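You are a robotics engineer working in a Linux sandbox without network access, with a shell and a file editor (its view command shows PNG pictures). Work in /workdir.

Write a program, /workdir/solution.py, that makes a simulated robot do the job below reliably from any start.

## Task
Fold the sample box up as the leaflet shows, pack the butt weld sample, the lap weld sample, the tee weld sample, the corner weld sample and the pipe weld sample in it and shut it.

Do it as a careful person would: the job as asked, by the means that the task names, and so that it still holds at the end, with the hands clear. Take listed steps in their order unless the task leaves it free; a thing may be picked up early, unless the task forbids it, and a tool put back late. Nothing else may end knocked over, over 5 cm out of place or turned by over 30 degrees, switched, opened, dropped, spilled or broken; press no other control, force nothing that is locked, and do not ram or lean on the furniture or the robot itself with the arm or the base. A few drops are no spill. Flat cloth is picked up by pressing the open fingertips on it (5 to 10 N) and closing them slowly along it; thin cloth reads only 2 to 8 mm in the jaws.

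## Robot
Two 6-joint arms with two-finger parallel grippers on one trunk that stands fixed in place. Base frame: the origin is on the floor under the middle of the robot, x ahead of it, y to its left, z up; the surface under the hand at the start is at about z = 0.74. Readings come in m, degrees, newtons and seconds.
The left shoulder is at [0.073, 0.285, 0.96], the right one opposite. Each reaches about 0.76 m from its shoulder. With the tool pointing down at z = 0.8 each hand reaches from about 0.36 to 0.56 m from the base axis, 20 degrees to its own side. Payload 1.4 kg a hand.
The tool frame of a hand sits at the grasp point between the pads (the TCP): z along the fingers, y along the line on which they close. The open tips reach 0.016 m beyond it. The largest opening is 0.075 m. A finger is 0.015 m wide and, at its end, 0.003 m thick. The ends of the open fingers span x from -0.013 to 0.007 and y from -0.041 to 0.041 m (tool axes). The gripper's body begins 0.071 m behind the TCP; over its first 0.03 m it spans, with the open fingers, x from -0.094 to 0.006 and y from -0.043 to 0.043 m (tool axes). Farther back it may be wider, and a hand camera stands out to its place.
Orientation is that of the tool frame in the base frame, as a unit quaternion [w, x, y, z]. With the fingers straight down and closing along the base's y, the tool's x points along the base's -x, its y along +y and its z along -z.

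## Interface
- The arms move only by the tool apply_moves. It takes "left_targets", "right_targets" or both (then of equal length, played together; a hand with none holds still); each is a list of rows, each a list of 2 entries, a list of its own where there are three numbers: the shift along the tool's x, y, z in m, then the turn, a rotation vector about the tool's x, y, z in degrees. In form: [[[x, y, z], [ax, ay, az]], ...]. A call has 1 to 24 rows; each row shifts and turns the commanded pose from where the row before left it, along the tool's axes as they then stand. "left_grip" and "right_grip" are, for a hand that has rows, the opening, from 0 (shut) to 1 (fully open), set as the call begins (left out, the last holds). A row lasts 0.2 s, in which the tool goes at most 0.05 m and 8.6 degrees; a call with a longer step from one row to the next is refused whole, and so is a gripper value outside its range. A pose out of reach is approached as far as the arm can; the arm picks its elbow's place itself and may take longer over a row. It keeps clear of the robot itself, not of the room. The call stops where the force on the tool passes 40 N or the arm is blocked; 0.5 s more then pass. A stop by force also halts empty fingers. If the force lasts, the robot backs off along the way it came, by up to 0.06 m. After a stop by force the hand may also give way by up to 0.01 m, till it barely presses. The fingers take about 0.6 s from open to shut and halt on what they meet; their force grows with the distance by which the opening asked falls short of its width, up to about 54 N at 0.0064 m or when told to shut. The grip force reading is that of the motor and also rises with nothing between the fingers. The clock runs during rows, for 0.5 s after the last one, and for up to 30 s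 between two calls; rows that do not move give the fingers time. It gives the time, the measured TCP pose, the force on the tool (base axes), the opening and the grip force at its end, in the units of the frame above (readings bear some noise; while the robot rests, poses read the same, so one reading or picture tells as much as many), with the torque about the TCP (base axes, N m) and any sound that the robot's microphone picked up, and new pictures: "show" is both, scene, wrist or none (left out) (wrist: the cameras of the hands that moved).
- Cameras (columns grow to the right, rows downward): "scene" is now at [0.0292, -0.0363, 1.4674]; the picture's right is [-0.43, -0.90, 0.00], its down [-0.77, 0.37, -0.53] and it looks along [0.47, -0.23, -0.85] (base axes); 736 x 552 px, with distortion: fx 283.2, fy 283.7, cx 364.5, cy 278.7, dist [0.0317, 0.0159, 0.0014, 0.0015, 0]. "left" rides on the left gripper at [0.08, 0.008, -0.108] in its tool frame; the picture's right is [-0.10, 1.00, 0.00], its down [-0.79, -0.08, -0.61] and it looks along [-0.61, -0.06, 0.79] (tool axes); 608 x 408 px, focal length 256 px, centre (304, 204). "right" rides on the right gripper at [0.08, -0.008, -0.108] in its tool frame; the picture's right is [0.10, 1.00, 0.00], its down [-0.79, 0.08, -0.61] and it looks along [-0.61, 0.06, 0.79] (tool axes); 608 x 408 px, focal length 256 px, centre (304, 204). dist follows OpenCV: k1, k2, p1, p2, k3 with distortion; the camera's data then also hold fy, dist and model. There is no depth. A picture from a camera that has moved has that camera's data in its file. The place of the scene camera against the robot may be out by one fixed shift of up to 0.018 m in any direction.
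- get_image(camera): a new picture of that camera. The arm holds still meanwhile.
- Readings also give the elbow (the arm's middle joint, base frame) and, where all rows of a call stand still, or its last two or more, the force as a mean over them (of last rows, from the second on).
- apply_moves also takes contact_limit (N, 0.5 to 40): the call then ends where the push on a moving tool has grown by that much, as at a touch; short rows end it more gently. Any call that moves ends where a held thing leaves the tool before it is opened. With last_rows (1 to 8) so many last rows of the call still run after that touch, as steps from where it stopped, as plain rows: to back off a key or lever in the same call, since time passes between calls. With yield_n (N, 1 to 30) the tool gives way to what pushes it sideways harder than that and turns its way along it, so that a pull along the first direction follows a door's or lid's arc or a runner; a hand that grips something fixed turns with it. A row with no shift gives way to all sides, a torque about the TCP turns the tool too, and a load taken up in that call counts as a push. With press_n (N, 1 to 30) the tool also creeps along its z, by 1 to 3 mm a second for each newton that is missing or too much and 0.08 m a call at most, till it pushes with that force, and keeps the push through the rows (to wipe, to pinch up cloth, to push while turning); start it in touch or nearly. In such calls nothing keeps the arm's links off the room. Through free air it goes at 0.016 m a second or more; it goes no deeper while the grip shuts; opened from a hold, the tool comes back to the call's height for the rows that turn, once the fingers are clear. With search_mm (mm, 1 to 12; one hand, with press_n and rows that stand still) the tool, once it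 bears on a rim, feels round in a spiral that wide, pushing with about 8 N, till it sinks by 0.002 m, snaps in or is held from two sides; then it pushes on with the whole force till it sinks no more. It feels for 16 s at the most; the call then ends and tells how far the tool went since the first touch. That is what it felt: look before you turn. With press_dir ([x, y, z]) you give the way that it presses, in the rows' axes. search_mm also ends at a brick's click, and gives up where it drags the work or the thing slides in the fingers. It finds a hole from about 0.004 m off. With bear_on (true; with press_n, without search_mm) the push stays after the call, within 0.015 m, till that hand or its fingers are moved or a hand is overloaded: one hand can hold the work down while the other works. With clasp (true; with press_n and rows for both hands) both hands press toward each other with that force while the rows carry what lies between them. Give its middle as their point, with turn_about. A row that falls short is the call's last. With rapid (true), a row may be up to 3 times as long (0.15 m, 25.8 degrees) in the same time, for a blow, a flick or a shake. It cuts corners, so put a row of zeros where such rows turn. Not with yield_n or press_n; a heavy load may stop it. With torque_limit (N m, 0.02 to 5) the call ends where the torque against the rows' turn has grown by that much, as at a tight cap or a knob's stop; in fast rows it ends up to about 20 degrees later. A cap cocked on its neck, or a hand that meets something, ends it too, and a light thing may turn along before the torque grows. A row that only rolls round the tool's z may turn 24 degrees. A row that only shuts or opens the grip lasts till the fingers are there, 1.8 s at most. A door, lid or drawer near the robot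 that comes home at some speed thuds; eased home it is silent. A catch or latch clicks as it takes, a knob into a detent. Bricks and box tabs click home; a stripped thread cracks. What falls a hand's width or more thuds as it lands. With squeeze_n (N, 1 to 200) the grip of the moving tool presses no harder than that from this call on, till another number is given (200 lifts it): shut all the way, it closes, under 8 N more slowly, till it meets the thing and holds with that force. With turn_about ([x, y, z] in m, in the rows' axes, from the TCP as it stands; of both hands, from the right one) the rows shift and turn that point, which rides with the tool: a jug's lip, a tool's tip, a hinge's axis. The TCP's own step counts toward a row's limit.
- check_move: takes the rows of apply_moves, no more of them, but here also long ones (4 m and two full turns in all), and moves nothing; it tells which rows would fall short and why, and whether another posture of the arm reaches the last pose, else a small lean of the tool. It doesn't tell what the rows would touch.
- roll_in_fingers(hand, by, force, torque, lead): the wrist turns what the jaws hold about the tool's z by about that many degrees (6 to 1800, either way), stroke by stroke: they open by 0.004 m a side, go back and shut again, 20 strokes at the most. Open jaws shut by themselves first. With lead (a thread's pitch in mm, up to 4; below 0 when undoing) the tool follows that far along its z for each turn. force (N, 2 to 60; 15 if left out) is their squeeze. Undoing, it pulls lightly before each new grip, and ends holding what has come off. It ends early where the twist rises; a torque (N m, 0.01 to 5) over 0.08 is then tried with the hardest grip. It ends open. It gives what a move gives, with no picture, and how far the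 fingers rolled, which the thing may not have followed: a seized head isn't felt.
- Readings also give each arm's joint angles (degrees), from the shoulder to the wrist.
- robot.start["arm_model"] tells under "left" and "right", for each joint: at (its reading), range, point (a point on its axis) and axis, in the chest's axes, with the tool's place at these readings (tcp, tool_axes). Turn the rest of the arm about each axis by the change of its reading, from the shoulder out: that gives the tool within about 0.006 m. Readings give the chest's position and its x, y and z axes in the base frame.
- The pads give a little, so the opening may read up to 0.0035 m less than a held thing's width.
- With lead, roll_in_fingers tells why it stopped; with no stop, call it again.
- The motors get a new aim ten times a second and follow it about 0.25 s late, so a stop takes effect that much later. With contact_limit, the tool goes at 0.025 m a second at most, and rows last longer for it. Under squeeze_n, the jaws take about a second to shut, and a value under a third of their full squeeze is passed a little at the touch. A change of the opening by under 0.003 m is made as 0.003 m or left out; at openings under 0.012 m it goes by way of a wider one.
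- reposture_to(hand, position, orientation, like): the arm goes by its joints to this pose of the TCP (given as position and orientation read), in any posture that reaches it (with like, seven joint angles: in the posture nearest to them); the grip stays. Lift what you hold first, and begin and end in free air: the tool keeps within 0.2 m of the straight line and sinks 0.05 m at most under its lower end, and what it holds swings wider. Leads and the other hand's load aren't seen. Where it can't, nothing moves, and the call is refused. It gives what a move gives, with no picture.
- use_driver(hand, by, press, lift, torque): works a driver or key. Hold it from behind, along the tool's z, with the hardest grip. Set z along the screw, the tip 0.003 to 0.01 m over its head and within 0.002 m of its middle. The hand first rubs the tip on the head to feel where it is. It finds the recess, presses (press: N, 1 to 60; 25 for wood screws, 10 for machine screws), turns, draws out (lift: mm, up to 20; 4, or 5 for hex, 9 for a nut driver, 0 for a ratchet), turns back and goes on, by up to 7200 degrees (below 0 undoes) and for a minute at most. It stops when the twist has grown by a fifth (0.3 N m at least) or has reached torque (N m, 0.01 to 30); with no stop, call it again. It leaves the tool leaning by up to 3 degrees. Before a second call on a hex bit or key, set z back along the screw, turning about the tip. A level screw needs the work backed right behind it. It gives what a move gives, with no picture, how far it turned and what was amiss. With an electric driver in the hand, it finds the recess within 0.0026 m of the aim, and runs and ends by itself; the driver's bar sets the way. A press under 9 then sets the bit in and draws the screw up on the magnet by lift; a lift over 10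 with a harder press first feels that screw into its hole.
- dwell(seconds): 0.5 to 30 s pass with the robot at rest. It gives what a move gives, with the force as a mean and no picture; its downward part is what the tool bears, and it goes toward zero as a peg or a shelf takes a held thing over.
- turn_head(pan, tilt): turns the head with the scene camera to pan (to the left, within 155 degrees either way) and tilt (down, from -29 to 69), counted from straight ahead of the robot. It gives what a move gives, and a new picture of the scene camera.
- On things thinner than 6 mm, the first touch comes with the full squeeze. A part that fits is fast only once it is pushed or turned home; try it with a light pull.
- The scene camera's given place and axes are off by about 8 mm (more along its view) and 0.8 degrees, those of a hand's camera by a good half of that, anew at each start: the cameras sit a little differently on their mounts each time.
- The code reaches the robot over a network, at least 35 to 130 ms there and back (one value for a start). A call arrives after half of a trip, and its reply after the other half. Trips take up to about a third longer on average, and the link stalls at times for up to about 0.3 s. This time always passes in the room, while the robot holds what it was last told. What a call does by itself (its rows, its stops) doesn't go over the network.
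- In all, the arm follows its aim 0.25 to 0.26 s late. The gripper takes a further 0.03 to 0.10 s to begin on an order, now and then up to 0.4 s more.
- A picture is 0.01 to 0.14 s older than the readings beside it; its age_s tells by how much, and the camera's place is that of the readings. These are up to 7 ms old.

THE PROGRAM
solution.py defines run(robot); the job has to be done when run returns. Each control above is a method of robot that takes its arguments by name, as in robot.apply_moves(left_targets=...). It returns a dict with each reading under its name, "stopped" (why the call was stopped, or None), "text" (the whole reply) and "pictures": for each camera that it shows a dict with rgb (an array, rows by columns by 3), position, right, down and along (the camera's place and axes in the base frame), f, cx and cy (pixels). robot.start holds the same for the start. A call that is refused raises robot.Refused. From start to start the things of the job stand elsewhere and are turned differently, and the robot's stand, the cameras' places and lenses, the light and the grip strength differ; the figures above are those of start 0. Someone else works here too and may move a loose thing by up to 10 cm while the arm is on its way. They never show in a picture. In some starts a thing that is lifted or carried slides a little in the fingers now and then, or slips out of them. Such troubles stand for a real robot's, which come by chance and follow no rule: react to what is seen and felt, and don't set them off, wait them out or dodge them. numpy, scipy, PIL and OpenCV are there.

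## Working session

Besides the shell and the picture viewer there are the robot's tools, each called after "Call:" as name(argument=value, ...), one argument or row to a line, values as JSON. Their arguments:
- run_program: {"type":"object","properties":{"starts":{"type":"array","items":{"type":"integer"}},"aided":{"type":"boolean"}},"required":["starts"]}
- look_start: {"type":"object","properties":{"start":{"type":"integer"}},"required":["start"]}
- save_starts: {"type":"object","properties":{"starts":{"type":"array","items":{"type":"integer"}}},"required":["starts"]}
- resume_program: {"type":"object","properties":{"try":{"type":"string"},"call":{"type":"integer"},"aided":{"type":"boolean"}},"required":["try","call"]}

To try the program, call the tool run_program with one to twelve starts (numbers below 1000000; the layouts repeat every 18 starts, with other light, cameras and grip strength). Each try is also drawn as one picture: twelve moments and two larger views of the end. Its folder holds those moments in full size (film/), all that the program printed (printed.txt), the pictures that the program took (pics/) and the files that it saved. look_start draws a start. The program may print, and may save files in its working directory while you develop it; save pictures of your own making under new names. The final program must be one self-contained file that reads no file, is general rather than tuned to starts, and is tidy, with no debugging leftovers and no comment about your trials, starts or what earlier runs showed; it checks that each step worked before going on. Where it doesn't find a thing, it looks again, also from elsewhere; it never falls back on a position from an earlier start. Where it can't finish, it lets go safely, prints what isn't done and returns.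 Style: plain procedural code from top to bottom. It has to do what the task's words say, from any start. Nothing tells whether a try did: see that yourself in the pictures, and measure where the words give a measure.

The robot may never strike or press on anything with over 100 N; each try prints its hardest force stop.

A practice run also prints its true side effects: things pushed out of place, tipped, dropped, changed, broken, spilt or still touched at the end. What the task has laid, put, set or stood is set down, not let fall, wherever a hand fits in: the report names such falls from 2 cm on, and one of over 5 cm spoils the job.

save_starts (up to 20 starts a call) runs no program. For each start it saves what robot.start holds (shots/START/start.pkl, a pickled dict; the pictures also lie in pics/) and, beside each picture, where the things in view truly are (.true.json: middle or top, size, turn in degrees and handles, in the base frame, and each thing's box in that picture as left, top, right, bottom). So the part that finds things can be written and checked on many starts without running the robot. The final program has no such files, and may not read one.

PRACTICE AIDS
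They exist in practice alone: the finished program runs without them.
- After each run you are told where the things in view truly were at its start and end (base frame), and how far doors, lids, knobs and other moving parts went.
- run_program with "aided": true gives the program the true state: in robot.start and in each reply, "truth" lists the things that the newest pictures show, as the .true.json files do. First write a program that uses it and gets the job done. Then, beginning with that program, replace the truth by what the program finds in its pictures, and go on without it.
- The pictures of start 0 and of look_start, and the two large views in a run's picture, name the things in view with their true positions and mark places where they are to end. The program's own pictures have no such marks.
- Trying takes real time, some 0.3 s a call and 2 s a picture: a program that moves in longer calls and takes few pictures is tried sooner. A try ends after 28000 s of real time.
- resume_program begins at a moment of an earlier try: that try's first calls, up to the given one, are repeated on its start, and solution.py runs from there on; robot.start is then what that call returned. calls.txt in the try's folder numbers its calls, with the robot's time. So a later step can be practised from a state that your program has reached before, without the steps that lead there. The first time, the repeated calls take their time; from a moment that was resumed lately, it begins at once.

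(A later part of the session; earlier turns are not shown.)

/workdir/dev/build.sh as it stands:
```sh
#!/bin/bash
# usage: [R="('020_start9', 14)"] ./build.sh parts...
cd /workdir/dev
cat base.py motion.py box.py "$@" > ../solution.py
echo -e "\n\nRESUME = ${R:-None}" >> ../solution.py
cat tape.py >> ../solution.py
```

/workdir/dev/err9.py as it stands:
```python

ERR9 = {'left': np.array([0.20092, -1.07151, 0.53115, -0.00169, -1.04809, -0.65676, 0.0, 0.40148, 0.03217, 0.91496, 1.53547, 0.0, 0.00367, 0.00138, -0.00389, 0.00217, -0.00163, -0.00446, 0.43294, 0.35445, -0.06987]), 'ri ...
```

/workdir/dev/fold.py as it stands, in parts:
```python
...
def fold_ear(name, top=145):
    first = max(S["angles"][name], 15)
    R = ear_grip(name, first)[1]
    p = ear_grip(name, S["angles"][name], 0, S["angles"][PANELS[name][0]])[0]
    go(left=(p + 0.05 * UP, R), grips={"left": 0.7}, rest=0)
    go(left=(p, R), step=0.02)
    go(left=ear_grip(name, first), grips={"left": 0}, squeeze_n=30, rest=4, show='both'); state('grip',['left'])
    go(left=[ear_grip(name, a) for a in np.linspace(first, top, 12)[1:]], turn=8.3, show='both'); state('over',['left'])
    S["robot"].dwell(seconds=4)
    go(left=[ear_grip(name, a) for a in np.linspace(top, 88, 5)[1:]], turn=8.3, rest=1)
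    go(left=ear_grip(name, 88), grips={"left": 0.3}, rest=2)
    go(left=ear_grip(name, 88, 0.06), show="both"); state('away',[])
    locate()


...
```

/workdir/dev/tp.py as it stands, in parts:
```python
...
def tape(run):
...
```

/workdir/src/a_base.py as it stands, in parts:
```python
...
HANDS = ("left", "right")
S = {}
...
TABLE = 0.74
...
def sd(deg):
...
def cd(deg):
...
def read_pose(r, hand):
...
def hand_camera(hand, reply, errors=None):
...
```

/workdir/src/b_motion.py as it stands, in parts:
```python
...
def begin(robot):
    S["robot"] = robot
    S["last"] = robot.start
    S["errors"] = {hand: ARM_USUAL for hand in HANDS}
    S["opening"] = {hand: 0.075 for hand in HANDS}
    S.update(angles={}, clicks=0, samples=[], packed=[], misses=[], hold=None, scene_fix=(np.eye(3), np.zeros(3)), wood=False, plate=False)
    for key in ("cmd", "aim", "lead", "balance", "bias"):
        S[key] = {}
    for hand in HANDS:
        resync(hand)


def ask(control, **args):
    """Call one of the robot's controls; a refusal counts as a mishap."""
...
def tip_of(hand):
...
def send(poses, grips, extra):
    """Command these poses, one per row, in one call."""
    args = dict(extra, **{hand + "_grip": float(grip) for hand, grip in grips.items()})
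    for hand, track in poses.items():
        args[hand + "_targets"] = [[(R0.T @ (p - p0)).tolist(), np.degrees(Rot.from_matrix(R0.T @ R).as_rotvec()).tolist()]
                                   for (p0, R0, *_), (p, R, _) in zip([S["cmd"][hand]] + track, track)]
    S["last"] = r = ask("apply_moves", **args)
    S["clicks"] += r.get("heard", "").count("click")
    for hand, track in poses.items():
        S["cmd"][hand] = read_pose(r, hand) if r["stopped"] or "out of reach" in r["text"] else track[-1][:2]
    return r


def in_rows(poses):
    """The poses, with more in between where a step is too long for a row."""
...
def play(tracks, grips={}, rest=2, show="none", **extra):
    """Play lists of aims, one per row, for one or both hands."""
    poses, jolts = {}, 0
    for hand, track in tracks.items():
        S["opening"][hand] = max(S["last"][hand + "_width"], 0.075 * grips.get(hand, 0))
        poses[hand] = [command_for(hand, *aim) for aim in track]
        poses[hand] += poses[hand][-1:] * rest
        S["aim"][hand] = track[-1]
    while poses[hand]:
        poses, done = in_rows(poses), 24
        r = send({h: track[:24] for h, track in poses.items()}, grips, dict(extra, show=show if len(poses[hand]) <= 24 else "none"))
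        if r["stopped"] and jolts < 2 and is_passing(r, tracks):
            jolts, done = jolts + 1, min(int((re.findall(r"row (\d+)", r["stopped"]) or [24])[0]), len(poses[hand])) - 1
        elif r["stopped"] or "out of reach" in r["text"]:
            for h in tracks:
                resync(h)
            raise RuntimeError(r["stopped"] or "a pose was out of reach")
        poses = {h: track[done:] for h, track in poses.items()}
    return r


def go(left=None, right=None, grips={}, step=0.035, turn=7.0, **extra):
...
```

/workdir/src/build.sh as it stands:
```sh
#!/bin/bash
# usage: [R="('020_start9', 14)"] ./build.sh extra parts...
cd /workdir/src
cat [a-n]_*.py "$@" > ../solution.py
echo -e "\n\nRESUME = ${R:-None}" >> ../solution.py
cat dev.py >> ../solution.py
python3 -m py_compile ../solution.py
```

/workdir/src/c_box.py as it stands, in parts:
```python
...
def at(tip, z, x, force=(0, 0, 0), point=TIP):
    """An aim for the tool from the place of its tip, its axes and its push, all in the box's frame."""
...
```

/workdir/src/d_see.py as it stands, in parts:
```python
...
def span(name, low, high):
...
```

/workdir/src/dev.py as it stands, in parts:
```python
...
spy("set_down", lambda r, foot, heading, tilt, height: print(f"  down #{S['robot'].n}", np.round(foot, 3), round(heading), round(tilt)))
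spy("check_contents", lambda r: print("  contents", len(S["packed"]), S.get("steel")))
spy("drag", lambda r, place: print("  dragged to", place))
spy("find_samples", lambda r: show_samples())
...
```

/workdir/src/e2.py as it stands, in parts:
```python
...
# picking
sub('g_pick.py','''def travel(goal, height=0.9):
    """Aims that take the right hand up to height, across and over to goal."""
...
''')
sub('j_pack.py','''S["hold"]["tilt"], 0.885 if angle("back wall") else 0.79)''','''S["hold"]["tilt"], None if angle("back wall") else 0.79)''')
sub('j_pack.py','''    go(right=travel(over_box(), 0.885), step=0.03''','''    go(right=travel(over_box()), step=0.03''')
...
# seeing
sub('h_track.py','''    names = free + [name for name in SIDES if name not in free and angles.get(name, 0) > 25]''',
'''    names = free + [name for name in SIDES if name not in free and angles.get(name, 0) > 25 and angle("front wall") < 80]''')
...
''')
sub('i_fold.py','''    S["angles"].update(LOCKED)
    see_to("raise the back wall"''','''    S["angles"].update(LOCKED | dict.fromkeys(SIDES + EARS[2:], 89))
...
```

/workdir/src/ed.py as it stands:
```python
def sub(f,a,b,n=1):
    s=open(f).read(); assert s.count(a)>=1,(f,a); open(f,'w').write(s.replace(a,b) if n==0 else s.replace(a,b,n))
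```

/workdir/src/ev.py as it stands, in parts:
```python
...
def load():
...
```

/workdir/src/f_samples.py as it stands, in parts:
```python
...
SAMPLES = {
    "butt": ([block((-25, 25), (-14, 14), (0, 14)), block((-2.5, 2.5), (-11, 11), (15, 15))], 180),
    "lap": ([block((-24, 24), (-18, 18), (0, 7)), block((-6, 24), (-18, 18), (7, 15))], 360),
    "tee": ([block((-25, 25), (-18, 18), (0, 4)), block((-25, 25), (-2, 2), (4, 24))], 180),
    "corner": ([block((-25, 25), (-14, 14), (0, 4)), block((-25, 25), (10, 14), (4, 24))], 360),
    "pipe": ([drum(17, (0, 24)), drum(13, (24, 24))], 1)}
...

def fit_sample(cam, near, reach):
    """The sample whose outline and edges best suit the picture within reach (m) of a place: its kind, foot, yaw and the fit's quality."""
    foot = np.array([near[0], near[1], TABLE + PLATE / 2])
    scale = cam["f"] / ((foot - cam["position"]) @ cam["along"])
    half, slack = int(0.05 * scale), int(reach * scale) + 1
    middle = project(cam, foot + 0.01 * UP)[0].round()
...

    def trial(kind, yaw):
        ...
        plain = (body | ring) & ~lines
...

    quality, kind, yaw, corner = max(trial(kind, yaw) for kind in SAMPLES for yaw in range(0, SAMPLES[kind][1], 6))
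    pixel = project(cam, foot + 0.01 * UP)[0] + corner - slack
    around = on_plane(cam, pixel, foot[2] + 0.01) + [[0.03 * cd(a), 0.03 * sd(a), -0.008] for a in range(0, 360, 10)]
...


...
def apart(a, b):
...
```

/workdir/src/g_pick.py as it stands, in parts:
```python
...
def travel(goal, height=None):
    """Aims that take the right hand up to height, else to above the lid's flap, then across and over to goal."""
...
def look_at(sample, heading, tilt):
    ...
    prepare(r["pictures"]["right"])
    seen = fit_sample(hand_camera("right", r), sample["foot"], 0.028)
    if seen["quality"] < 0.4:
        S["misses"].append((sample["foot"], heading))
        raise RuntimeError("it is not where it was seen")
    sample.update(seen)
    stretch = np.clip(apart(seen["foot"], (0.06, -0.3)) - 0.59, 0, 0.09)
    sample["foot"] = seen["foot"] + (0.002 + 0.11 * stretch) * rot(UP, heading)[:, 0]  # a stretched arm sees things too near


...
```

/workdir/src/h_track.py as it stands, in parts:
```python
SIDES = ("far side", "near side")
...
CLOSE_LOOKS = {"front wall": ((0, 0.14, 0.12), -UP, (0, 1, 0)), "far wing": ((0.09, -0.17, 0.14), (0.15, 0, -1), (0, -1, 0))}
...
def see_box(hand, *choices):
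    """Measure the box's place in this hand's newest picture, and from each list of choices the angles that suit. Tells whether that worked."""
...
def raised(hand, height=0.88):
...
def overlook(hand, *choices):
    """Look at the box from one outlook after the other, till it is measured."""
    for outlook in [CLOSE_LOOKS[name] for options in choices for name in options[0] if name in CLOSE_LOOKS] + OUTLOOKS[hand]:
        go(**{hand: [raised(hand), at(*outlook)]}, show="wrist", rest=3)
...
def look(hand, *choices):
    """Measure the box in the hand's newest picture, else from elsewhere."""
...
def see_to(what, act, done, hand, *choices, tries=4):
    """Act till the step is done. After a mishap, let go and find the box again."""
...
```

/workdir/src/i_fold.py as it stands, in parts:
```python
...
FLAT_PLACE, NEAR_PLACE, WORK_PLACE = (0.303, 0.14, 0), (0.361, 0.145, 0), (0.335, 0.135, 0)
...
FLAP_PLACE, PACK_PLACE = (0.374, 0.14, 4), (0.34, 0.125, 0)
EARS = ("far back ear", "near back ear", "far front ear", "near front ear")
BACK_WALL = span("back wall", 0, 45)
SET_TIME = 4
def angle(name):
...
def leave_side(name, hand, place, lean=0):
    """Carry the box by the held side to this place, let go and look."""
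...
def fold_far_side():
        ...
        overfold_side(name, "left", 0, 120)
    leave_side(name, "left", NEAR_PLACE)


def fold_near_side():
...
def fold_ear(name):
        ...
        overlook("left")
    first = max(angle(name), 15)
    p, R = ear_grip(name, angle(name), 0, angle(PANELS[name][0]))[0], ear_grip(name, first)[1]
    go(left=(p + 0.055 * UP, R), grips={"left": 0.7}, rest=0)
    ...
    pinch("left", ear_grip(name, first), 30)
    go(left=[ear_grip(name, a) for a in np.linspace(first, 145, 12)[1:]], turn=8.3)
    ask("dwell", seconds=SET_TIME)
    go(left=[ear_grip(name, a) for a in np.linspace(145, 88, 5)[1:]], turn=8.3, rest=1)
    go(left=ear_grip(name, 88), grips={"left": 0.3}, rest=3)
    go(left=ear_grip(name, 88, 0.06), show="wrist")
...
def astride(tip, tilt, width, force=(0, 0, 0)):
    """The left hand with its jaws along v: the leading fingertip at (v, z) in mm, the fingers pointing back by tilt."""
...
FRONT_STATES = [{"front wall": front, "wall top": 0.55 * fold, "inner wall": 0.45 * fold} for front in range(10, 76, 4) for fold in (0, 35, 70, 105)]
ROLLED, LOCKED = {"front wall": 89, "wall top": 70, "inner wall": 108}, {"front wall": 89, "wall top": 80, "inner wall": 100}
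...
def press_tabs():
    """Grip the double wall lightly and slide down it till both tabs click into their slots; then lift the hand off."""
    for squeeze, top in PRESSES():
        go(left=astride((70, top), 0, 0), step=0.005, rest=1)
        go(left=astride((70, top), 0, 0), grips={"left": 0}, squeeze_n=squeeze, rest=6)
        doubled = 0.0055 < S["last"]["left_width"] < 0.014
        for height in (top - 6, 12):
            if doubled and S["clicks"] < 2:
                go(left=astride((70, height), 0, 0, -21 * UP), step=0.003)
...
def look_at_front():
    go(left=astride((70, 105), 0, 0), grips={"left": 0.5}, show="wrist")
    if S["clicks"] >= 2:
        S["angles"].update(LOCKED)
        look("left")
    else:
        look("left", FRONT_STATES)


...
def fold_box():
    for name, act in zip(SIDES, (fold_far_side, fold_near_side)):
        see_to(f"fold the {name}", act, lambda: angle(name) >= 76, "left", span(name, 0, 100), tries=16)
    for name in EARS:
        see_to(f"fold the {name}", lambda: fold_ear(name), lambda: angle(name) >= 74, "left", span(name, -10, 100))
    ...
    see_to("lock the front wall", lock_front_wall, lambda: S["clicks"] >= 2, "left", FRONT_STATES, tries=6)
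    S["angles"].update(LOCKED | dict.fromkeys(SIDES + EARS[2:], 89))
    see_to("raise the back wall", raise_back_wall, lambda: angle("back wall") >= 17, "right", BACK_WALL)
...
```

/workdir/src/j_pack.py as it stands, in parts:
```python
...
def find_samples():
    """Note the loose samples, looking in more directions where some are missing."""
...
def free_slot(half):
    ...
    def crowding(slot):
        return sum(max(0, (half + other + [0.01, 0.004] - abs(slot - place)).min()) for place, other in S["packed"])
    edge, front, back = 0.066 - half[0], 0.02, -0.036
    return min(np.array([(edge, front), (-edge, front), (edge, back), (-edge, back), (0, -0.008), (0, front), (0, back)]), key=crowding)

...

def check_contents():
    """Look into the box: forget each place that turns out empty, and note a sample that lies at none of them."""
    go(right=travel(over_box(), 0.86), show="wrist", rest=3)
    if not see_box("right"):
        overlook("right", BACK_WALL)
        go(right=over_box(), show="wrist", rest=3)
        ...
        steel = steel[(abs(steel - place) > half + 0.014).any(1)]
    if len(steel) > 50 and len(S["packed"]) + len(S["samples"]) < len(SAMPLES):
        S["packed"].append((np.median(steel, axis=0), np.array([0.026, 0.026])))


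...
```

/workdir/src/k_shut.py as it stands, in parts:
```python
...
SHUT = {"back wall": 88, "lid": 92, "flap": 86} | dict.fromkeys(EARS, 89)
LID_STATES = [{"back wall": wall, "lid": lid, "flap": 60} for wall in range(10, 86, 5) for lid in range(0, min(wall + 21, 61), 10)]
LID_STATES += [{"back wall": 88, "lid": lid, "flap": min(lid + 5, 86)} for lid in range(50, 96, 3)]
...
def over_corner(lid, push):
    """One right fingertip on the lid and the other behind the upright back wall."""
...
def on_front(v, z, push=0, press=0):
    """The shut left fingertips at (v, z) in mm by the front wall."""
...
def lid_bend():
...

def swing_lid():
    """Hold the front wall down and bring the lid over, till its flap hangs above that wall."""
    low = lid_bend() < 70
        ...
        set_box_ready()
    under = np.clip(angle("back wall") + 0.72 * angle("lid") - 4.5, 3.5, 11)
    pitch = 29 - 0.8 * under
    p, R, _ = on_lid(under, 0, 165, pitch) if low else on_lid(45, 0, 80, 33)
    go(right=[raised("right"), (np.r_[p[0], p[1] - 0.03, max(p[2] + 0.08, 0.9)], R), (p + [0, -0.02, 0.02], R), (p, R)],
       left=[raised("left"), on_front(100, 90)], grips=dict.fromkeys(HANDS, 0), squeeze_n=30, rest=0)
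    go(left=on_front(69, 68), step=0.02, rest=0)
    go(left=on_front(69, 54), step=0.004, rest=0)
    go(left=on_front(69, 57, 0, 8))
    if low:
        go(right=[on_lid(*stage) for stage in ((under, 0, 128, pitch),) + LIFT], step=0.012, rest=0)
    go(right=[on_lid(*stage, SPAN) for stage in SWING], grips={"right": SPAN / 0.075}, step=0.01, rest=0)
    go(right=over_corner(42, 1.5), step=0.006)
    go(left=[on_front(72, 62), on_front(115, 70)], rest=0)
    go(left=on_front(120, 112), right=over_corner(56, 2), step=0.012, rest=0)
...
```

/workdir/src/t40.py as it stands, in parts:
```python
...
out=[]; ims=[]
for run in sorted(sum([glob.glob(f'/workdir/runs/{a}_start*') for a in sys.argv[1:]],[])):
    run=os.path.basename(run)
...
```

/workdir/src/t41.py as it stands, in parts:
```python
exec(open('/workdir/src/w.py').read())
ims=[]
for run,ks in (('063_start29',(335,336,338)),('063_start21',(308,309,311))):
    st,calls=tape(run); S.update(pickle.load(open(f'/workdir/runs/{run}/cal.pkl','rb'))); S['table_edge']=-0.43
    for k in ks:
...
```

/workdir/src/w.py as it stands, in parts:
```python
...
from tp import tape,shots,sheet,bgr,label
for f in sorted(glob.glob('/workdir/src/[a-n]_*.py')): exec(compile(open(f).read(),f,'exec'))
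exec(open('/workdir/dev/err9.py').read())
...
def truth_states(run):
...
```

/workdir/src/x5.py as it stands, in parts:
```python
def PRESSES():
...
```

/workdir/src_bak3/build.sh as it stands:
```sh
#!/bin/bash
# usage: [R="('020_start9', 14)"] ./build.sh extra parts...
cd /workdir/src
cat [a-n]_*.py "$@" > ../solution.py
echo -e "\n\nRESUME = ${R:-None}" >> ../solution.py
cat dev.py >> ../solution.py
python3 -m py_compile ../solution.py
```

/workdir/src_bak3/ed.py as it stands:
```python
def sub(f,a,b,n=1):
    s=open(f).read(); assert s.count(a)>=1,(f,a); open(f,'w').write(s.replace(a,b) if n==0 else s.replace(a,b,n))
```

```bash
cd /workdir/src; cat > /tmp/e1.py <<'EOF'
import sys; sys.path.insert(0,'/workdir/src')
from ed import sub
# 1
sub('b_motion.py','''    for hand, track in poses.items():
        S["cmd"][hand] = read_pose(r, hand) if r["stopped"] or "out of reach" in r["text"] else track[-1][:2]
    return r
''','''    S["cmd"].update({hand: track[-1][:2] for hand, track in poses.items()})
    for hand in HANDS if r["stopped"] else poses if "out of reach" in r["text"] else ():
        S["cmd"][hand] = read_pose(r, hand)
    return r
''')
sub('b_motion.py','''    poses, jolts = {}, 0
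''','''    poses, jolts, idle = {}, 0, {hand: [S["cmd"][hand]] for hand in HANDS if hand not in tracks}
''')
sub('b_motion.py','''len(poses[hand])) - 1
        elif r["stopped"] or "out of reach" in r["text"]:
            for h in tracks:
''','''len(poses[hand])) - 1
            if idle:  # a stop takes the push off both hands
                send(in_rows(idle), {}, {})
        elif r["stopped"] or "out of reach" in r["text"]:
            for h in HANDS if r["stopped"] else tracks:
''')
# press_tabs
sub('i_fold.py','''    for squeeze, top in PRESSES():
        go(left=astride((70, top), 0, 0), step=0.005, rest=1)
        go(left=astride((70, top), 0, 0), grips={"left": 0}, squeeze_n=squeeze, rest=6)
        doubled = 0.0055 < S["last"]["left_width"] < 0.014
        for height in (top - 6, 12):
''','''    for squeeze in (18, 14, 24, 12, 18, 14):
        go(left=astride((70, 28), 0, 0), step=0.005, rest=1)
        go(left=astride((70, 28), 0, 0), grips={"left": 0}, squeeze_n=squeeze, rest=6)
        doubled = 0.0055 < S["last"]["left_width"] < 0.014
        for height in (22, 12):
''')
# 2
sub('i_fold.py','''    leave_side(name, "left", NEAR_PLACE)
''','''    leave_side(name, "left", NEAR_PLACE)
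    overlook("left")
''')
sub('i_fold.py','''    for name, act in zip(SIDES, (fold_far_side, fold_near_side)):
        see_to(f"fold the {name}", act, lambda: angle(name) >= 76, "left", span(name, 0, 100), tries=16)
''','''    see_to("fold the far side", fold_far_side, lambda: angle("far side") >= 76, "left", span("far side", 0, 100), tries=16)
    with suppress(RuntimeError):  # a side that leans out lifts its ear into the inner wall's way
        see_to("set the far side upright", fold_far_side, lambda: angle("far side") >= 82, "left", span("far side", 0, 100), tries=2)
    see_to("fold the near side", fold_near_side, lambda: angle("near side") >= 76, "left", span("near side", 0, 100), tries=16)
''')
# 3
sub('i_fold.py','''    go(left=astride((70, 105), 0, 0), grips={"left": 0.5}, show="wrist")
    if S["clicks"] >= 2:
        S["angles"].update(LOCKED)
        look("left")
    else:
        look("left", FRONT_STATES)
''','''    go(left=astride((70, 105), 0, 0), grips={"left": 0.5}, show="wrist")
    if S["clicks"] >= 2:
        S["angles"].update(LOCKED)
        look("left")
    else:
        overlook("left", FRONT_STATES)
''')
sub('h_track.py','''for options in choices for name in options[0] if name in CLOSE_LOOKS]''','''for options in choices for name in options[0] if name in CLOSE_LOOKS and len(options[0]) == 1]''')
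# 4
sub('i_fold.py','''    first = max(angle(name), 15)
    p, R = ear_grip''','''    first, top = max(angle(name), 15), EARS[name]
    p, R = ear_grip''')
sub('i_fold.py','np.linspace(first, 145, 12)[1:]], turn=8.3)','np.linspace(first, top, 12)[1:]], turn=8.3)')
sub('i_fold.py','''np.linspace(145, 88, 5)[1:]], turn=8.3, rest=1)
    go(left=ear_grip''','''np.linspace(top, 88, 5)[1:]], turn=8.3, rest=1)
    go(left=ear_grip''')
sub('i_fold.py','''EARS = ("far back ear", "near back ear", "far front ear", "near front ear")
''','''# How far each ear is bent so that it springs back to about upright.
EARS = {"far back ear": 155, "near back ear": 151, "far front ear": 145, "near front ear": 145}
''')
sub('i_fold.py','dict.fromkeys(SIDES + EARS[2:], 89)','dict.fromkeys(SIDES + ("far front ear", "near front ear"), 89)')
# 6
sub('g_pick.py','''    seen = fit_sample(hand_camera("right", r), sample["foot"], 0.028)
''','''    seen = fit_sample(hand_camera("right", r), sample["foot"], 0.028, sample)
''')
sub('g_pick.py','''    sample.update(seen)
    stretch = np.clip(apart(seen["foot"], (0.06, -0.3)) - 0.59, 0, 0.09)
    sample["foot"] = seen["foot"] + (0.002 + 0.11 * stretch) * rot''','''    sample.update(seen, quality=max(seen["quality"], 0.9 * sample["quality"]))
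    stretch = np.clip(apart(seen["foot"], (0.06, -0.3)) - 0.55, 0, 0.13)
    sample["foot"] = seen["foot"] + (0.006 + 0.1 * stretch) * rot''')
sub('j_pack.py','0.066 - half[0], 0.02, -0.036','0.066 - half[0], 0.024, -0.032')
sub('j_pack.py','(0, -0.008), (0, front)','(0, -0.004), (0, front)')
# 7
sub('f_samples.py','''def fit_sample(cam, near, reach):
    """The sample whose outline and edges best suit the picture within reach (m) of a place: its kind, foot, yaw and the fit's quality."""
''','''def fit_sample(cam, near, reach, known=None):
    """The sample whose outline and edges best suit the picture within reach (m) of a place: its kind, foot, yaw and the fit's quality.
    A fit is favoured where it agrees with what is known from a clear view."""
''')
sub('f_samples.py','''    quality, kind, yaw, corner = max(trial(kind, yaw) for kind in SAMPLES for yaw in range(0, SAMPLES[kind][1], 6))
''','''    def merit(fit):
        quality, kind, yaw, _ = fit
        alike = known and kind == known["kind"] and (kind == "pipe" or abs(sd(yaw - known["yaw"])) < sd(12))
        return quality + (0.5 * max(0, known["quality"] - 0.55) if alike else 0)

    quality, kind, yaw, corner = max((trial(kind, yaw) for kind in SAMPLES for yaw in range(0, SAMPLES[kind][1], 6)), key=merit)
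''')
# 8
sub('j_pack.py','''for place, other in S["packed"])
''','''for place, other in S["packed"] + S["strays"])
''')
sub('j_pack.py','''"""Look into the box: forget each place that turns out empty, and note a sample that lies at none of them."""''','''"""Look into the box: forget each place that turns out empty, and note steel that lies at none of them."""''')
sub('j_pack.py','''    if len(steel) > 50 and len(S["packed"]) + len(S["samples"]) < len(SAMPLES):
        S["packed"].append((np.median(steel, axis=0), np.array([0.026, 0.026])))
''','''    S["strays"] = [(np.median(steel, axis=0), np.array([0.026, 0.026]))] if len(steel) > 50 else []
''')
sub('j_pack.py','''    check_contents()
    find_samples()
''','''    check_contents()
    find_samples()
    if len(S["packed"]) + len(S["samples"]) < len(SAMPLES):
        S["packed"], S["strays"] = S["packed"] + S["strays"], []
''')
sub('b_motion.py','packed=[], misses=[]','packed=[], strays=[], misses=[]')
sub('dev.py','''len(S["packed"]), S.get("steel")''','''len(S["packed"]), S["strays"]''')
EOF
python3 /tmp/e1.py; cat w.py; grep -n "EARS" *.py | grep -v "^t\|^x"
```

```text
import sys,glob,pickle,json,time,os
sys.path.insert(0,'/workdir/dev')
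from tp import tape,shots,sheet,bgr,label
for f in sorted(glob.glob('/workdir/src/[a-n]_*.py')): exec(compile(open(f).read(),f,'exec'))
exec(open('/workdir/dev/err9.py').read())
def things(r=None):
    return {t["name"].replace("sample box ", "").replace("left","far").replace("right","near").replace("lid flap","flap").replace("lid wing","wing"): t for t in (r or S["last"]).get("truth", [])}
def true_frame(r=None):
    T = things(r); t = T["sample box"]; yaw = t["yaw"] - 180
    if "lid" in T and abs(T.get("back wall", {}).get("now", 9)) < 3:
        d = np.array(T["lid"]["centre"]) - t["centre"]
        yaw = (yaw + ((np.degrees(np.arctan2(d[1], d[0])) + 90 - yaw + 180) % 360 - 180) * 0.7)
    return np.array([t["centre"][0], t["centre"][1], 0.74]), rot(UP, yaw)
def start(s):
    st=pickle.load(open(f'/workdir/shots/{s}/start.pkl','rb')); st['truth']=json.load(open(f'/workdir/shots/{s}/pics/000_scene.true.json'))['things']
    return st
def truth_states(run):
    st,calls=tape(run); ang={}; out={}; fr=None
    for i,(n,r) in enumerate(calls):
        if isinstance(r,dict) and r.get('pictures'):
            T=things(r); ang.update({n:t['now'] for n,t in T.items() if n in PANELS and 'now' in t})
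            if 'sample box' in T: fr=true_frame(r)
            out[i+1]=(r,fr,dict(ang))
    return out
COL={0:(0,0,255),1:(255,0,255),2:(255,0,0),3:(0,255,0),4:(255,255,0)}
def draw(cam,frame,angles,k=1.2,tag=''):
    im=cv2.resize(bgr(cam),None,fx=k,fy=k,interpolation=cv2.INTER_CUBIC)
    sc=scan_marks(cam,frame,angles,0.002)
    for p,l,c in zip(sc['pixels'],sc['look'],sc['clear']):
        if c: cv2.circle(im,tuple(np.int32(((p+0.5)*k-0.5)*16)),18,COL[l],-1,cv2.LINE_AA,4)
    return label(im,tag)
def camera(r,k):
    c=prepare(r['pictures'][k])
    return c if k=='scene' else hand_camera(k,r)
def diff(f,fr):
    d=1000*(f[0]-fr[0]); w=np.degrees(Rot.from_matrix(f[1]@fr[1].T).as_rotvec())
    return f"{d[0]:5.1f}{d[1]:6.1f}{d[2]:5.1f} y{w[2]:4.1f}"
dry.py:37:EARED={**SIDED,**{n:83 for n in EARS}}
e2.py:88:    see_to("raise the back wall"''','''    S["angles"].update(LOCKED | dict.fromkeys(SIDES + EARS[2:], 89))
e2.py:93:SHUT = {"back wall": 88, "lid": 92, "flap": 86} | dict.fromkeys(EARS, 89)''')
ev.py:12:        elif max(g(n) for n in EARS)>20:
ev.py:13:            n=[n for n in EARS if g(n)>20][-1]; T.append((n,span(n,-10,100)))
i_fold.py:9:EARS = {"far back ear": 155, "near back ear": 151, "far front ear": 145, "near front ear": 145}
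i_fold.py:155:    first, top = max(angle(name), 15), EARS[name]
i_fold.py:434:    for name in EARS:
k_shut.py:10:SHUT = {"back wall": 88, "lid": 92, "flap": 86} | dict.fromkeys(EARS, 89)
lim.py:25:    for n in EARS: fold_ear(n); flush(n)
```

```bash
cd /workdir/src; cat > t42.py <<'EOF'
exec(open('/workdir/src/w.py').read())
import glob
for run in sorted(sum([glob.glob(f'/workdir/runs/{a}_start*') for a in sys.argv[1:]],[])):
    run=os.path.basename(run)
    try: st,calls=tape(run); S.update(pickle.load(open(f'/workdir/runs/{run}/cal.pkl','rb')))
    except Exception as e: continue
    T=truth_states(run)
    ks=[k for k,(r,fr,a) in T.items() if 'right' in r['pictures'] and a.get('flap',0)>45 and a.get('back wall',0)+a.get('lid',0)<45]
    o=run
    for k in ks[-3:]:
        r,fr,a=T[k]
        S['last']=r; S['frame']=fr; S['angles']=dict(a,**{n:84 for n in list(EARS)[:2]})
        ok=see_box('right',*[span(n,50,100) for n in list(EARS)[:2]])
        tip=fr[1].T@(tip_of('right')-fr[0])
        o+=f" | #{k} v{1000*tip[1]:.0f} {ok} "+' '.join(f"{angle(n):.0f}/{a[n]:.0f}" for n in list(EARS)[:2])
    print(o,flush=True)
EOF
python3 t42.py 062 063
```

```text
062_start0 | #590 v-54 True 83/80 84/84 | #596 v-49 True 83/80 85/84 | #598 v-160 True 80/80 84/84
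062_start1 | #347 v-55 True 82/80 89/84 | #353 v-54 True 82/80 85/84 | #355 v-160 True 79/80 84/84
062_start10 | #324 v-53 True 82/80 91/84 | #330 v-53 True 82/80 86/84 | #332 v-163 True 80/80 85/84
062_start13 | #365 v-50 True 81/80 86/84 | #371 v-50 True 83/80 86/84 | #373 v-161 True 80/80 82/84
062_start14 | #402 v-52 True 83/83 85/84 | #408 v-52 True 85/83 84/84 | #410 v-163 True 82/83 81/84
062_start15 | #495 v-359 True 80/81 80/83 | #496 v-392 True 80/81 76/83 | #497 v-389 False 84/81 84/83
062_start2 | #927 v-541 False 84/81 84/84 | #928 v-560 False 84/81 84/84 | #943 v-157 True 72/81 83/84
062_start27 | #317 v-56 True 87/82 89/84 | #323 v-51 True 87/82 84/84 | #325 v-160 True 89/82 84/84
062_start35 | #584 v-235 False 84/81 84/84 | #585 v-192 False 84/81 84/84 | #589 v-160 True 74/81 82/84
062_start4 | #364 v-157 True 73/81 81/84 | #365 v-49 True 52/81 85/84 | #367 v-157 True 79/81 84/84
062_start6 | #353 v-47 True 83/82 86/84 | #359 v-48 True 83/82 85/84 | #361 v-155 True 81/82 83/84
062_start8 | #391 v-57 True 78/76 85/84 | #397 v-54 True 78/76 85/84 | #399 v-164 True 80/76 81/84
063_start0 | #387 v-54 True 82/79 85/84 | #393 v-50 True 80/79 83/84 | #395 v-161 True 78/79 83/84
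063_start10
063_start13 | #361 v-53 True 82/80 86/84 | #367 v-52 True 82/80 85/84 | #369 v-165 True 79/80 83/84
063_start15 | #331 v-62 True 83/81 86/84 | #337 v-57 True 83/81 85/84 | #339 v-166 True 72/81 82/84
063_start19 | #342 v-52 True 82/82 84/84 | #348 v-49 True 88/82 84/84 | #350 v-162 True 80/82 83/84
063_start2 | #347 v-48 True 83/82 86/84 | #353 v-48 True 83/82 85/84 | #355 v-159 True 81/82 82/84
063_start21 | #334 v-63 True 80/79 71/70 | #340 v-64 True 80/79 71/70 | #342 v-173 True 78/79 68/70
063_start23 | #350 v-54 True 82/80 86/84 | #356 v-52 True 82/80 85/84 | #358 v-161 True 80/80 83/84
063_start25 | #327 v-53 True 81/80 82/82 | #333 v-49 True 82/80 82/82 | #335 v-157 True 80/80 80/82
063_start29 | #373 v-49 True 83/82 86/84 | #379 v-45 True 84/82 86/84 | #381 v-154 True 81/82 84/84
063_start35 | #365 v-54 True 82/81 85/85 | #371 v-47 True 82/81 87/85 | #373 v-160 True 72/81 83/85
063_start8 | #367 v-55 True 82/79 86/84 | #373 v-54 True 81/79 83/84 | #375 v-161 True 78/79 82/84
```

```bash
cd /workdir/src; python3 t13.py 063_start21 343 350 lr "back wall" lid | cut -c1-260; python3 t13.py 063_start0 396 402 lr "back wall" lid | cut -c1-260; python3 t13.py 063_start2 356 362 l | cut -c1-200
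```

```text
343 t868.7 box 343,141,-4.0 lid=4 | l inbox [-1. 88. 88.] F[-1. -0.  1.] w0 | r inbox [ -18. -300.   29.] F[-1.  0.  1.] w0
344 t869.8 box 343,141,-4.0 lid=4 | l inbox [-6. 58. 66.] F[ 0. -1.  1.] w0 | r inbox [  -9. -299.   27.] F[ 0. -1.  2.] w0
345 t871.2 box 343,141,-4.0 lid=4 | l inbox [-2. 56. 57.] F[-0.  1.  4.] w0 | r inbox [  -9. -299.   27.] F[-0. -0.  1.] w0
346 t872.6 box 343,141,-4.0 lid=4 | l inbox [-2. 57. 56.] F[ 0.  0. 10.] w0 | r inbox [  -9. -299.   27.] F[ 0. -1.  2.] w0
347 t877.3 box 343,141,-4.0 lid=76 | l inbox [-2. 57. 56.] F[ 1. -1.  9.] w0 | r inbox [  -5. -139.  121.] F[ 1. -1. -1.] w0
348 t880.0 box 346,188,-1.0 back w=12 lid=91 | l inbox [-12.  21.  39.] F[-0. -0.  0.] w0 | r inbox [ -12. -131.   78.] F[-1. -3.  2.] w72
349 t881.9 box 346,211,1.0 back w=12 lid=91 | l inbox [-12.  -1.  38.] F[0. 0. 1.] w0 | r inbox [ -14. -135.   68.] F[-1. -3.  1.] w72
350 t883.3 box 346,212,1.0 back w=13 lid=91 | l inbox [13. 33. 68.] F[-0.  0.  0.] w0 | r inbox [ -14. -136.   68.] F[-1. -3.  1.] w72
396 t995.4 box 345,121,-1.0 lid=2 | l inbox [ -0. 101.  88.] F[-0.  1.  0.] w0 | r inbox [  -9. -291.   13.] F[-0. -0.  1.] w0
397 t996.3 box 345,121,-1.0 lid=2 | l inbox [-7. 69. 67.] F[ 0. -0. -0.] w0 | r inbox [  -7. -290.   12.] F[-1.  0.  1.] w0
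398 t997.7 box 345,121,-1.0 lid=2 | l inbox [-2. 68. 58.] F[-1.  3.  6.] w0 | r inbox [  -7. -290.   12.] F[-1.  0.  1.] w0
399 t999.1 box 345,121,-1.0 lid=2 | l inbox [-2. 70. 56.] F[ 1.  1. 13.] w0 | r inbox [  -7. -290.   12.] F[-0.  0.  1.] w0
400 t1004.1 box 345,121,-1.0 back w=27 lid=58 | l inbox [-2. 70. 56.] F[ 0.  3. 13.] w0 | r inbox [  -1. -132.  122.] F[-0. -1. -1.] w0
401 t1006.7 box 345,121,-1.0 back w=71 lid=50 | l inbox [-2. 70. 56.] F[-0.  2. 12.] w0 | r inbox [ -3. -74.  84.] F[-2. -3.  3.] w72
402 t1008.4 box 345,121,-1.0 back w=90 lid=32 | l inbox [-2. 70. 56.] F[-1.  2. 12.] w0 | r inbox [ -2. -56.  86.] F[-2. -6.  7.] w72
356 t900.9 box 337,132,-4.0 | l inbox [ -2. 102.  87.] F[-1.  0.  1.] w0
357 t901.9 box 337,132,-4.0 | l inbox [-9. 69. 67.] F[ 0. -0.  0.] w0
358 t903.3 box 337,132,-4.0 | l inbox [-4. 69. 58.] F[-1.  2.  6.] w0
359 t904.7 box 337,132,-4.0 | l inbox [-4. 70. 56.] F[-0.  2. 12.] w0
360 t909.3 box 337,132,-4.0 | l inbox [-4. 70. 56.] F[-0.  2. 13.] w0
361 t911.9 box 337,132,-4.0 | l inbox [-4. 70. 56.] F[ 0.  2. 13.] w0
362 t913.8 box 337,132,-4.0 | l inbox [-4. 70. 56.] F[ 0.  3. 13.] w0
```

```bash
cd /workdir/src; cat > /tmp/e2.py <<'EOF'
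import sys; sys.path.insert(0,'/workdir/src')
from ed import sub
sub('j_pack.py','''    if not see_box("right"):
        overlook("right", BACK_WALL)''','''    if not see_box("right", *(span(name, 50, 100) for name in BACK_EARS)):
        overlook("right", BACK_WALL)''')
sub('i_fold.py','''BACK_WALL = span(''','''BACK_EARS = ("far back ear", "near back ear")
BACK_WALL = span(''')
sub('k_shut.py','''for lid in range(0, min(wall + 21, 61), 10)]''','''for lid in range(0, 61, 10)]''')
sub('k_shut.py','''def swing_lid():
''','''def push_ear_in(name):
    """Push a back ear that stands out in over the base, or it would prop the back wall."""
    def by_ear(v, z, push=0):
        return at([0.04 if "far" in name else -0.045, v, z], [0, sd(20), -cd(20)], [-1, 0, 0], [0, push, 0])

    go(right=travel(by_ear(-0.112, 0.09)) + [by_ear(-0.11, 0.032)], grips={"right": 0}, squeeze_n=30, rest=0)
    go(right=by_ear(-0.056, 0.03, 3), step=0.005)
    ask("dwell", seconds=SET_TIME)
    go(right=[by_ear(-0.1, 0.032), by_ear(-0.11, 0.12)], step=0.02, rest=0)
    S["angles"][name] = 84


def swing_lid():
''')
sub('k_shut.py','''    under = np.clip(angle("back wall")''','''    go(left=[raised("left"), on_front(100, 90)], grips={"left": 0}, squeeze_n=30, rest=0)
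    go(left=on_front(69, 68), step=0.02, rest=0)
    go(left=on_front(69, 54), step=0.004, rest=0)
    go(left=on_front(69, 57, 0, 8))
    for name in BACK_EARS:
        if angle(name) < 81 and lid_bend() < 45:
            push_ear_in(name)
    under = np.clip(angle("back wall")''')
sub('k_shut.py','''(p + [0, -0.02, 0.02], R), (p, R)],
       left=[raised("left"), on_front(100, 90)], grips=dict.fromkeys(HANDS, 0), squeeze_n=30, rest=0)
    go(left=on_front(69, 68), step=0.02, rest=0)
    go(left=on_front(69, 54), step=0.004, rest=0)
    go(left=on_front(69, 57, 0, 8))
''','''(p + [0, -0.02, 0.02], R), (p, R)],
       grips={"right": 0}, squeeze_n=30)
''')
sub('k_shut.py','''    go(right=over_corner(42, 1.5), step=0.006)
''','''    if tip_of("left")[2] < TABLE + 0.046:
        raise RuntimeError("the box slid from under the left hand")
    go(right=over_corner(42, 1.5), step=0.006)
''')
EOF
python3 /tmp/e2.py; cat lim.py; python3 lim.py all 2>&1 | tail -30
```

```text
exec(open('/workdir/src/dry.py').read())
import inspect
HITS={}
cf=command_for
def command_for(hand,p,R,force):
    q=joints_to_read(hand,p,R); m=np.minimum(q-RANGE[0],RANGE[1]-q); k=int(m.argmin())
    out=cf(hand,p,R,force)
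    f=[f for f in inspect.stack(0) if f.function not in ('command_for','play','go','shut','pinch','<listcomp>','<dictcomp>')][0]
    key=(f.function,f.lineno,hand[0]); sh=1000*S['robot'].shift
    old=HITS.get(key,(99,0,0)); HITS[key]=(min(old[0],m[k]),k+1 if m[k]<old[0] else old[1],max(old[2],1000*bo(*chain(hand,np.clip(q,*RANGE))[:2],S['opening'][hand])))
    return out
def flush(tag,lim=4):
    print(tag,'; '.join(f"{k[0]}:{k[1]}{k[2]} j{v[1]} {v[0]:.0f} sh{v[2]:.0f}" for k,v in HITS.items() if v[0]<lim or v[2]>2)); HITS.clear()
def look(*a): pass
def overlook(hand,*c):
    o=([CLOSE_LOOKS[name] for options in c for name in options[0] if name in CLOSE_LOOKS] + OUTLOOKS[hand])[0]
    go(**{hand: [raised(hand), at(*o)]})
BOXED={**EARED,**LOCKED}
def all_steps():
    r=fresh(FLAT_PLACE,{}); fold_far_side(); flush('far')
    r=fresh(FLAT_PLACE,{'far side':50}); fold_far_side(); flush('far2')
    r=fresh(NEAR_PLACE,{'far side':84,'near side':30}); fold_near_side(); flush('near')
    r=fresh(WORK_PLACE,{'far side':84,'near side':70}); fold_near_side(); flush('near2')
    r=fresh(WORK_PLACE,SIDED)
    for n in EARS: fold_ear(n); flush(n)
    r=fresh(WORK_PLACE,EARED); raise_front_wall(); flush('raise front')
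    r=fresh(ROLL_PLACE,{**EARED,'front wall':38}); roll_front_wall(); flush('roll')
    r=fresh(ROLL_PLACE,BOXED); raise_back_wall(); flush('back')
    for bw in (17,22,27):
        r=fresh(WING_PLACES['far wing'],{**BOXED,'back wall':bw}); carry(WING_PLACES['far wing']); HITS.clear(); fold_wing('far wing'); flush(f'far wing {bw}'); fold_wing('near wing'); flush(f'near wing {bw}'); fold_flap(); flush(f'flap {bw}')
    for pl in (PACK_PLACE,(0.355,0.135,-5),(0.33,0.115,5)):
        r=fresh(pl,{**BOXED,'back wall':18,'flap':58}); set_box_ready=lambda:0; shut_lid(); flush('shut')
if __name__=='__main__' and len(sys.argv)>1 and sys.argv[1]=='all': all_steps()
near2 
far back ear 
near back ear 
far front ear 
near front ear 
raise front raise_front_wall:190l j4 3 sh0; overlook:17l j4 -1 sh0
roll 
back 
far wing 17 
near wing 17 
flap 17 
far wing 22 
near wing 22 
flap 22 
far wing 27 
near wing 27 
flap 27 
Traceback (most recent call last):
  File "/workdir/src/lim.py", line 33, in <module>
    if __name__=='__main__' and len(sys.argv)>1 and sys.argv[1]=='all': all_steps()
                                                                        ~~~~~~~~~^^
  File "/workdir/src/lim.py", line 32, in all_steps
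    r=fresh(pl,{**BOXED,'back wall':18,'flap':58}); set_box_ready=lambda:0; shut_lid(); flush('shut')
                                                                            ~~~~~~~~^^
  File "/workdir/src/k_shut.py", line 108, in shut_lid
    swing_lid()
    ~~~~~~~~~^^
  File "/workdir/src/k_shut.py", line 73, in swing_lid
    raise RuntimeError("the box slid from under the left hand")
RuntimeError: the box slid from under the left hand
```

```bash
cd /workdir/src; sed -i 's/^BOXED={\*\*EARED,\*\*LOCKED}/BOXED={**EARED,**LOCKED}\ndef tip_of(h): return S["aim"][h][0]+S["aim"][h][1]@TIP/' lim.py; sed -i "s/{\*\*BOXED,'back wall':18,'flap':58}); set_box/{**BOXED,'back wall':18,'flap':58,'far back ear':70,'near back ear':70}); set_box/" lim.py; python3 lim.py all 2>&1 | tail -24
```

```text
far 
far2 
near 
near2 
far back ear 
near back ear 
far front ear 
near front ear 
raise front raise_front_wall:190l j4 3 sh0; overlook:17l j4 -1 sh0
roll 
back 
far wing 17 
near wing 17 
flap 17 
far wing 22 
near wing 22 
flap 22 
far wing 27 
near wing 27 
flap 27 
shut 
shut 
shut 
```

```bash
cd /workdir/src; sed -i 's/^spy("drag",/spy("push_ear_in", lambda r, name: state("ear in " + name))\nspy("drag",/' dev.py; ./build.sh z_run.py; wc ../solution.py
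```

```text
  2132  13580 102697 ../solution.py
```

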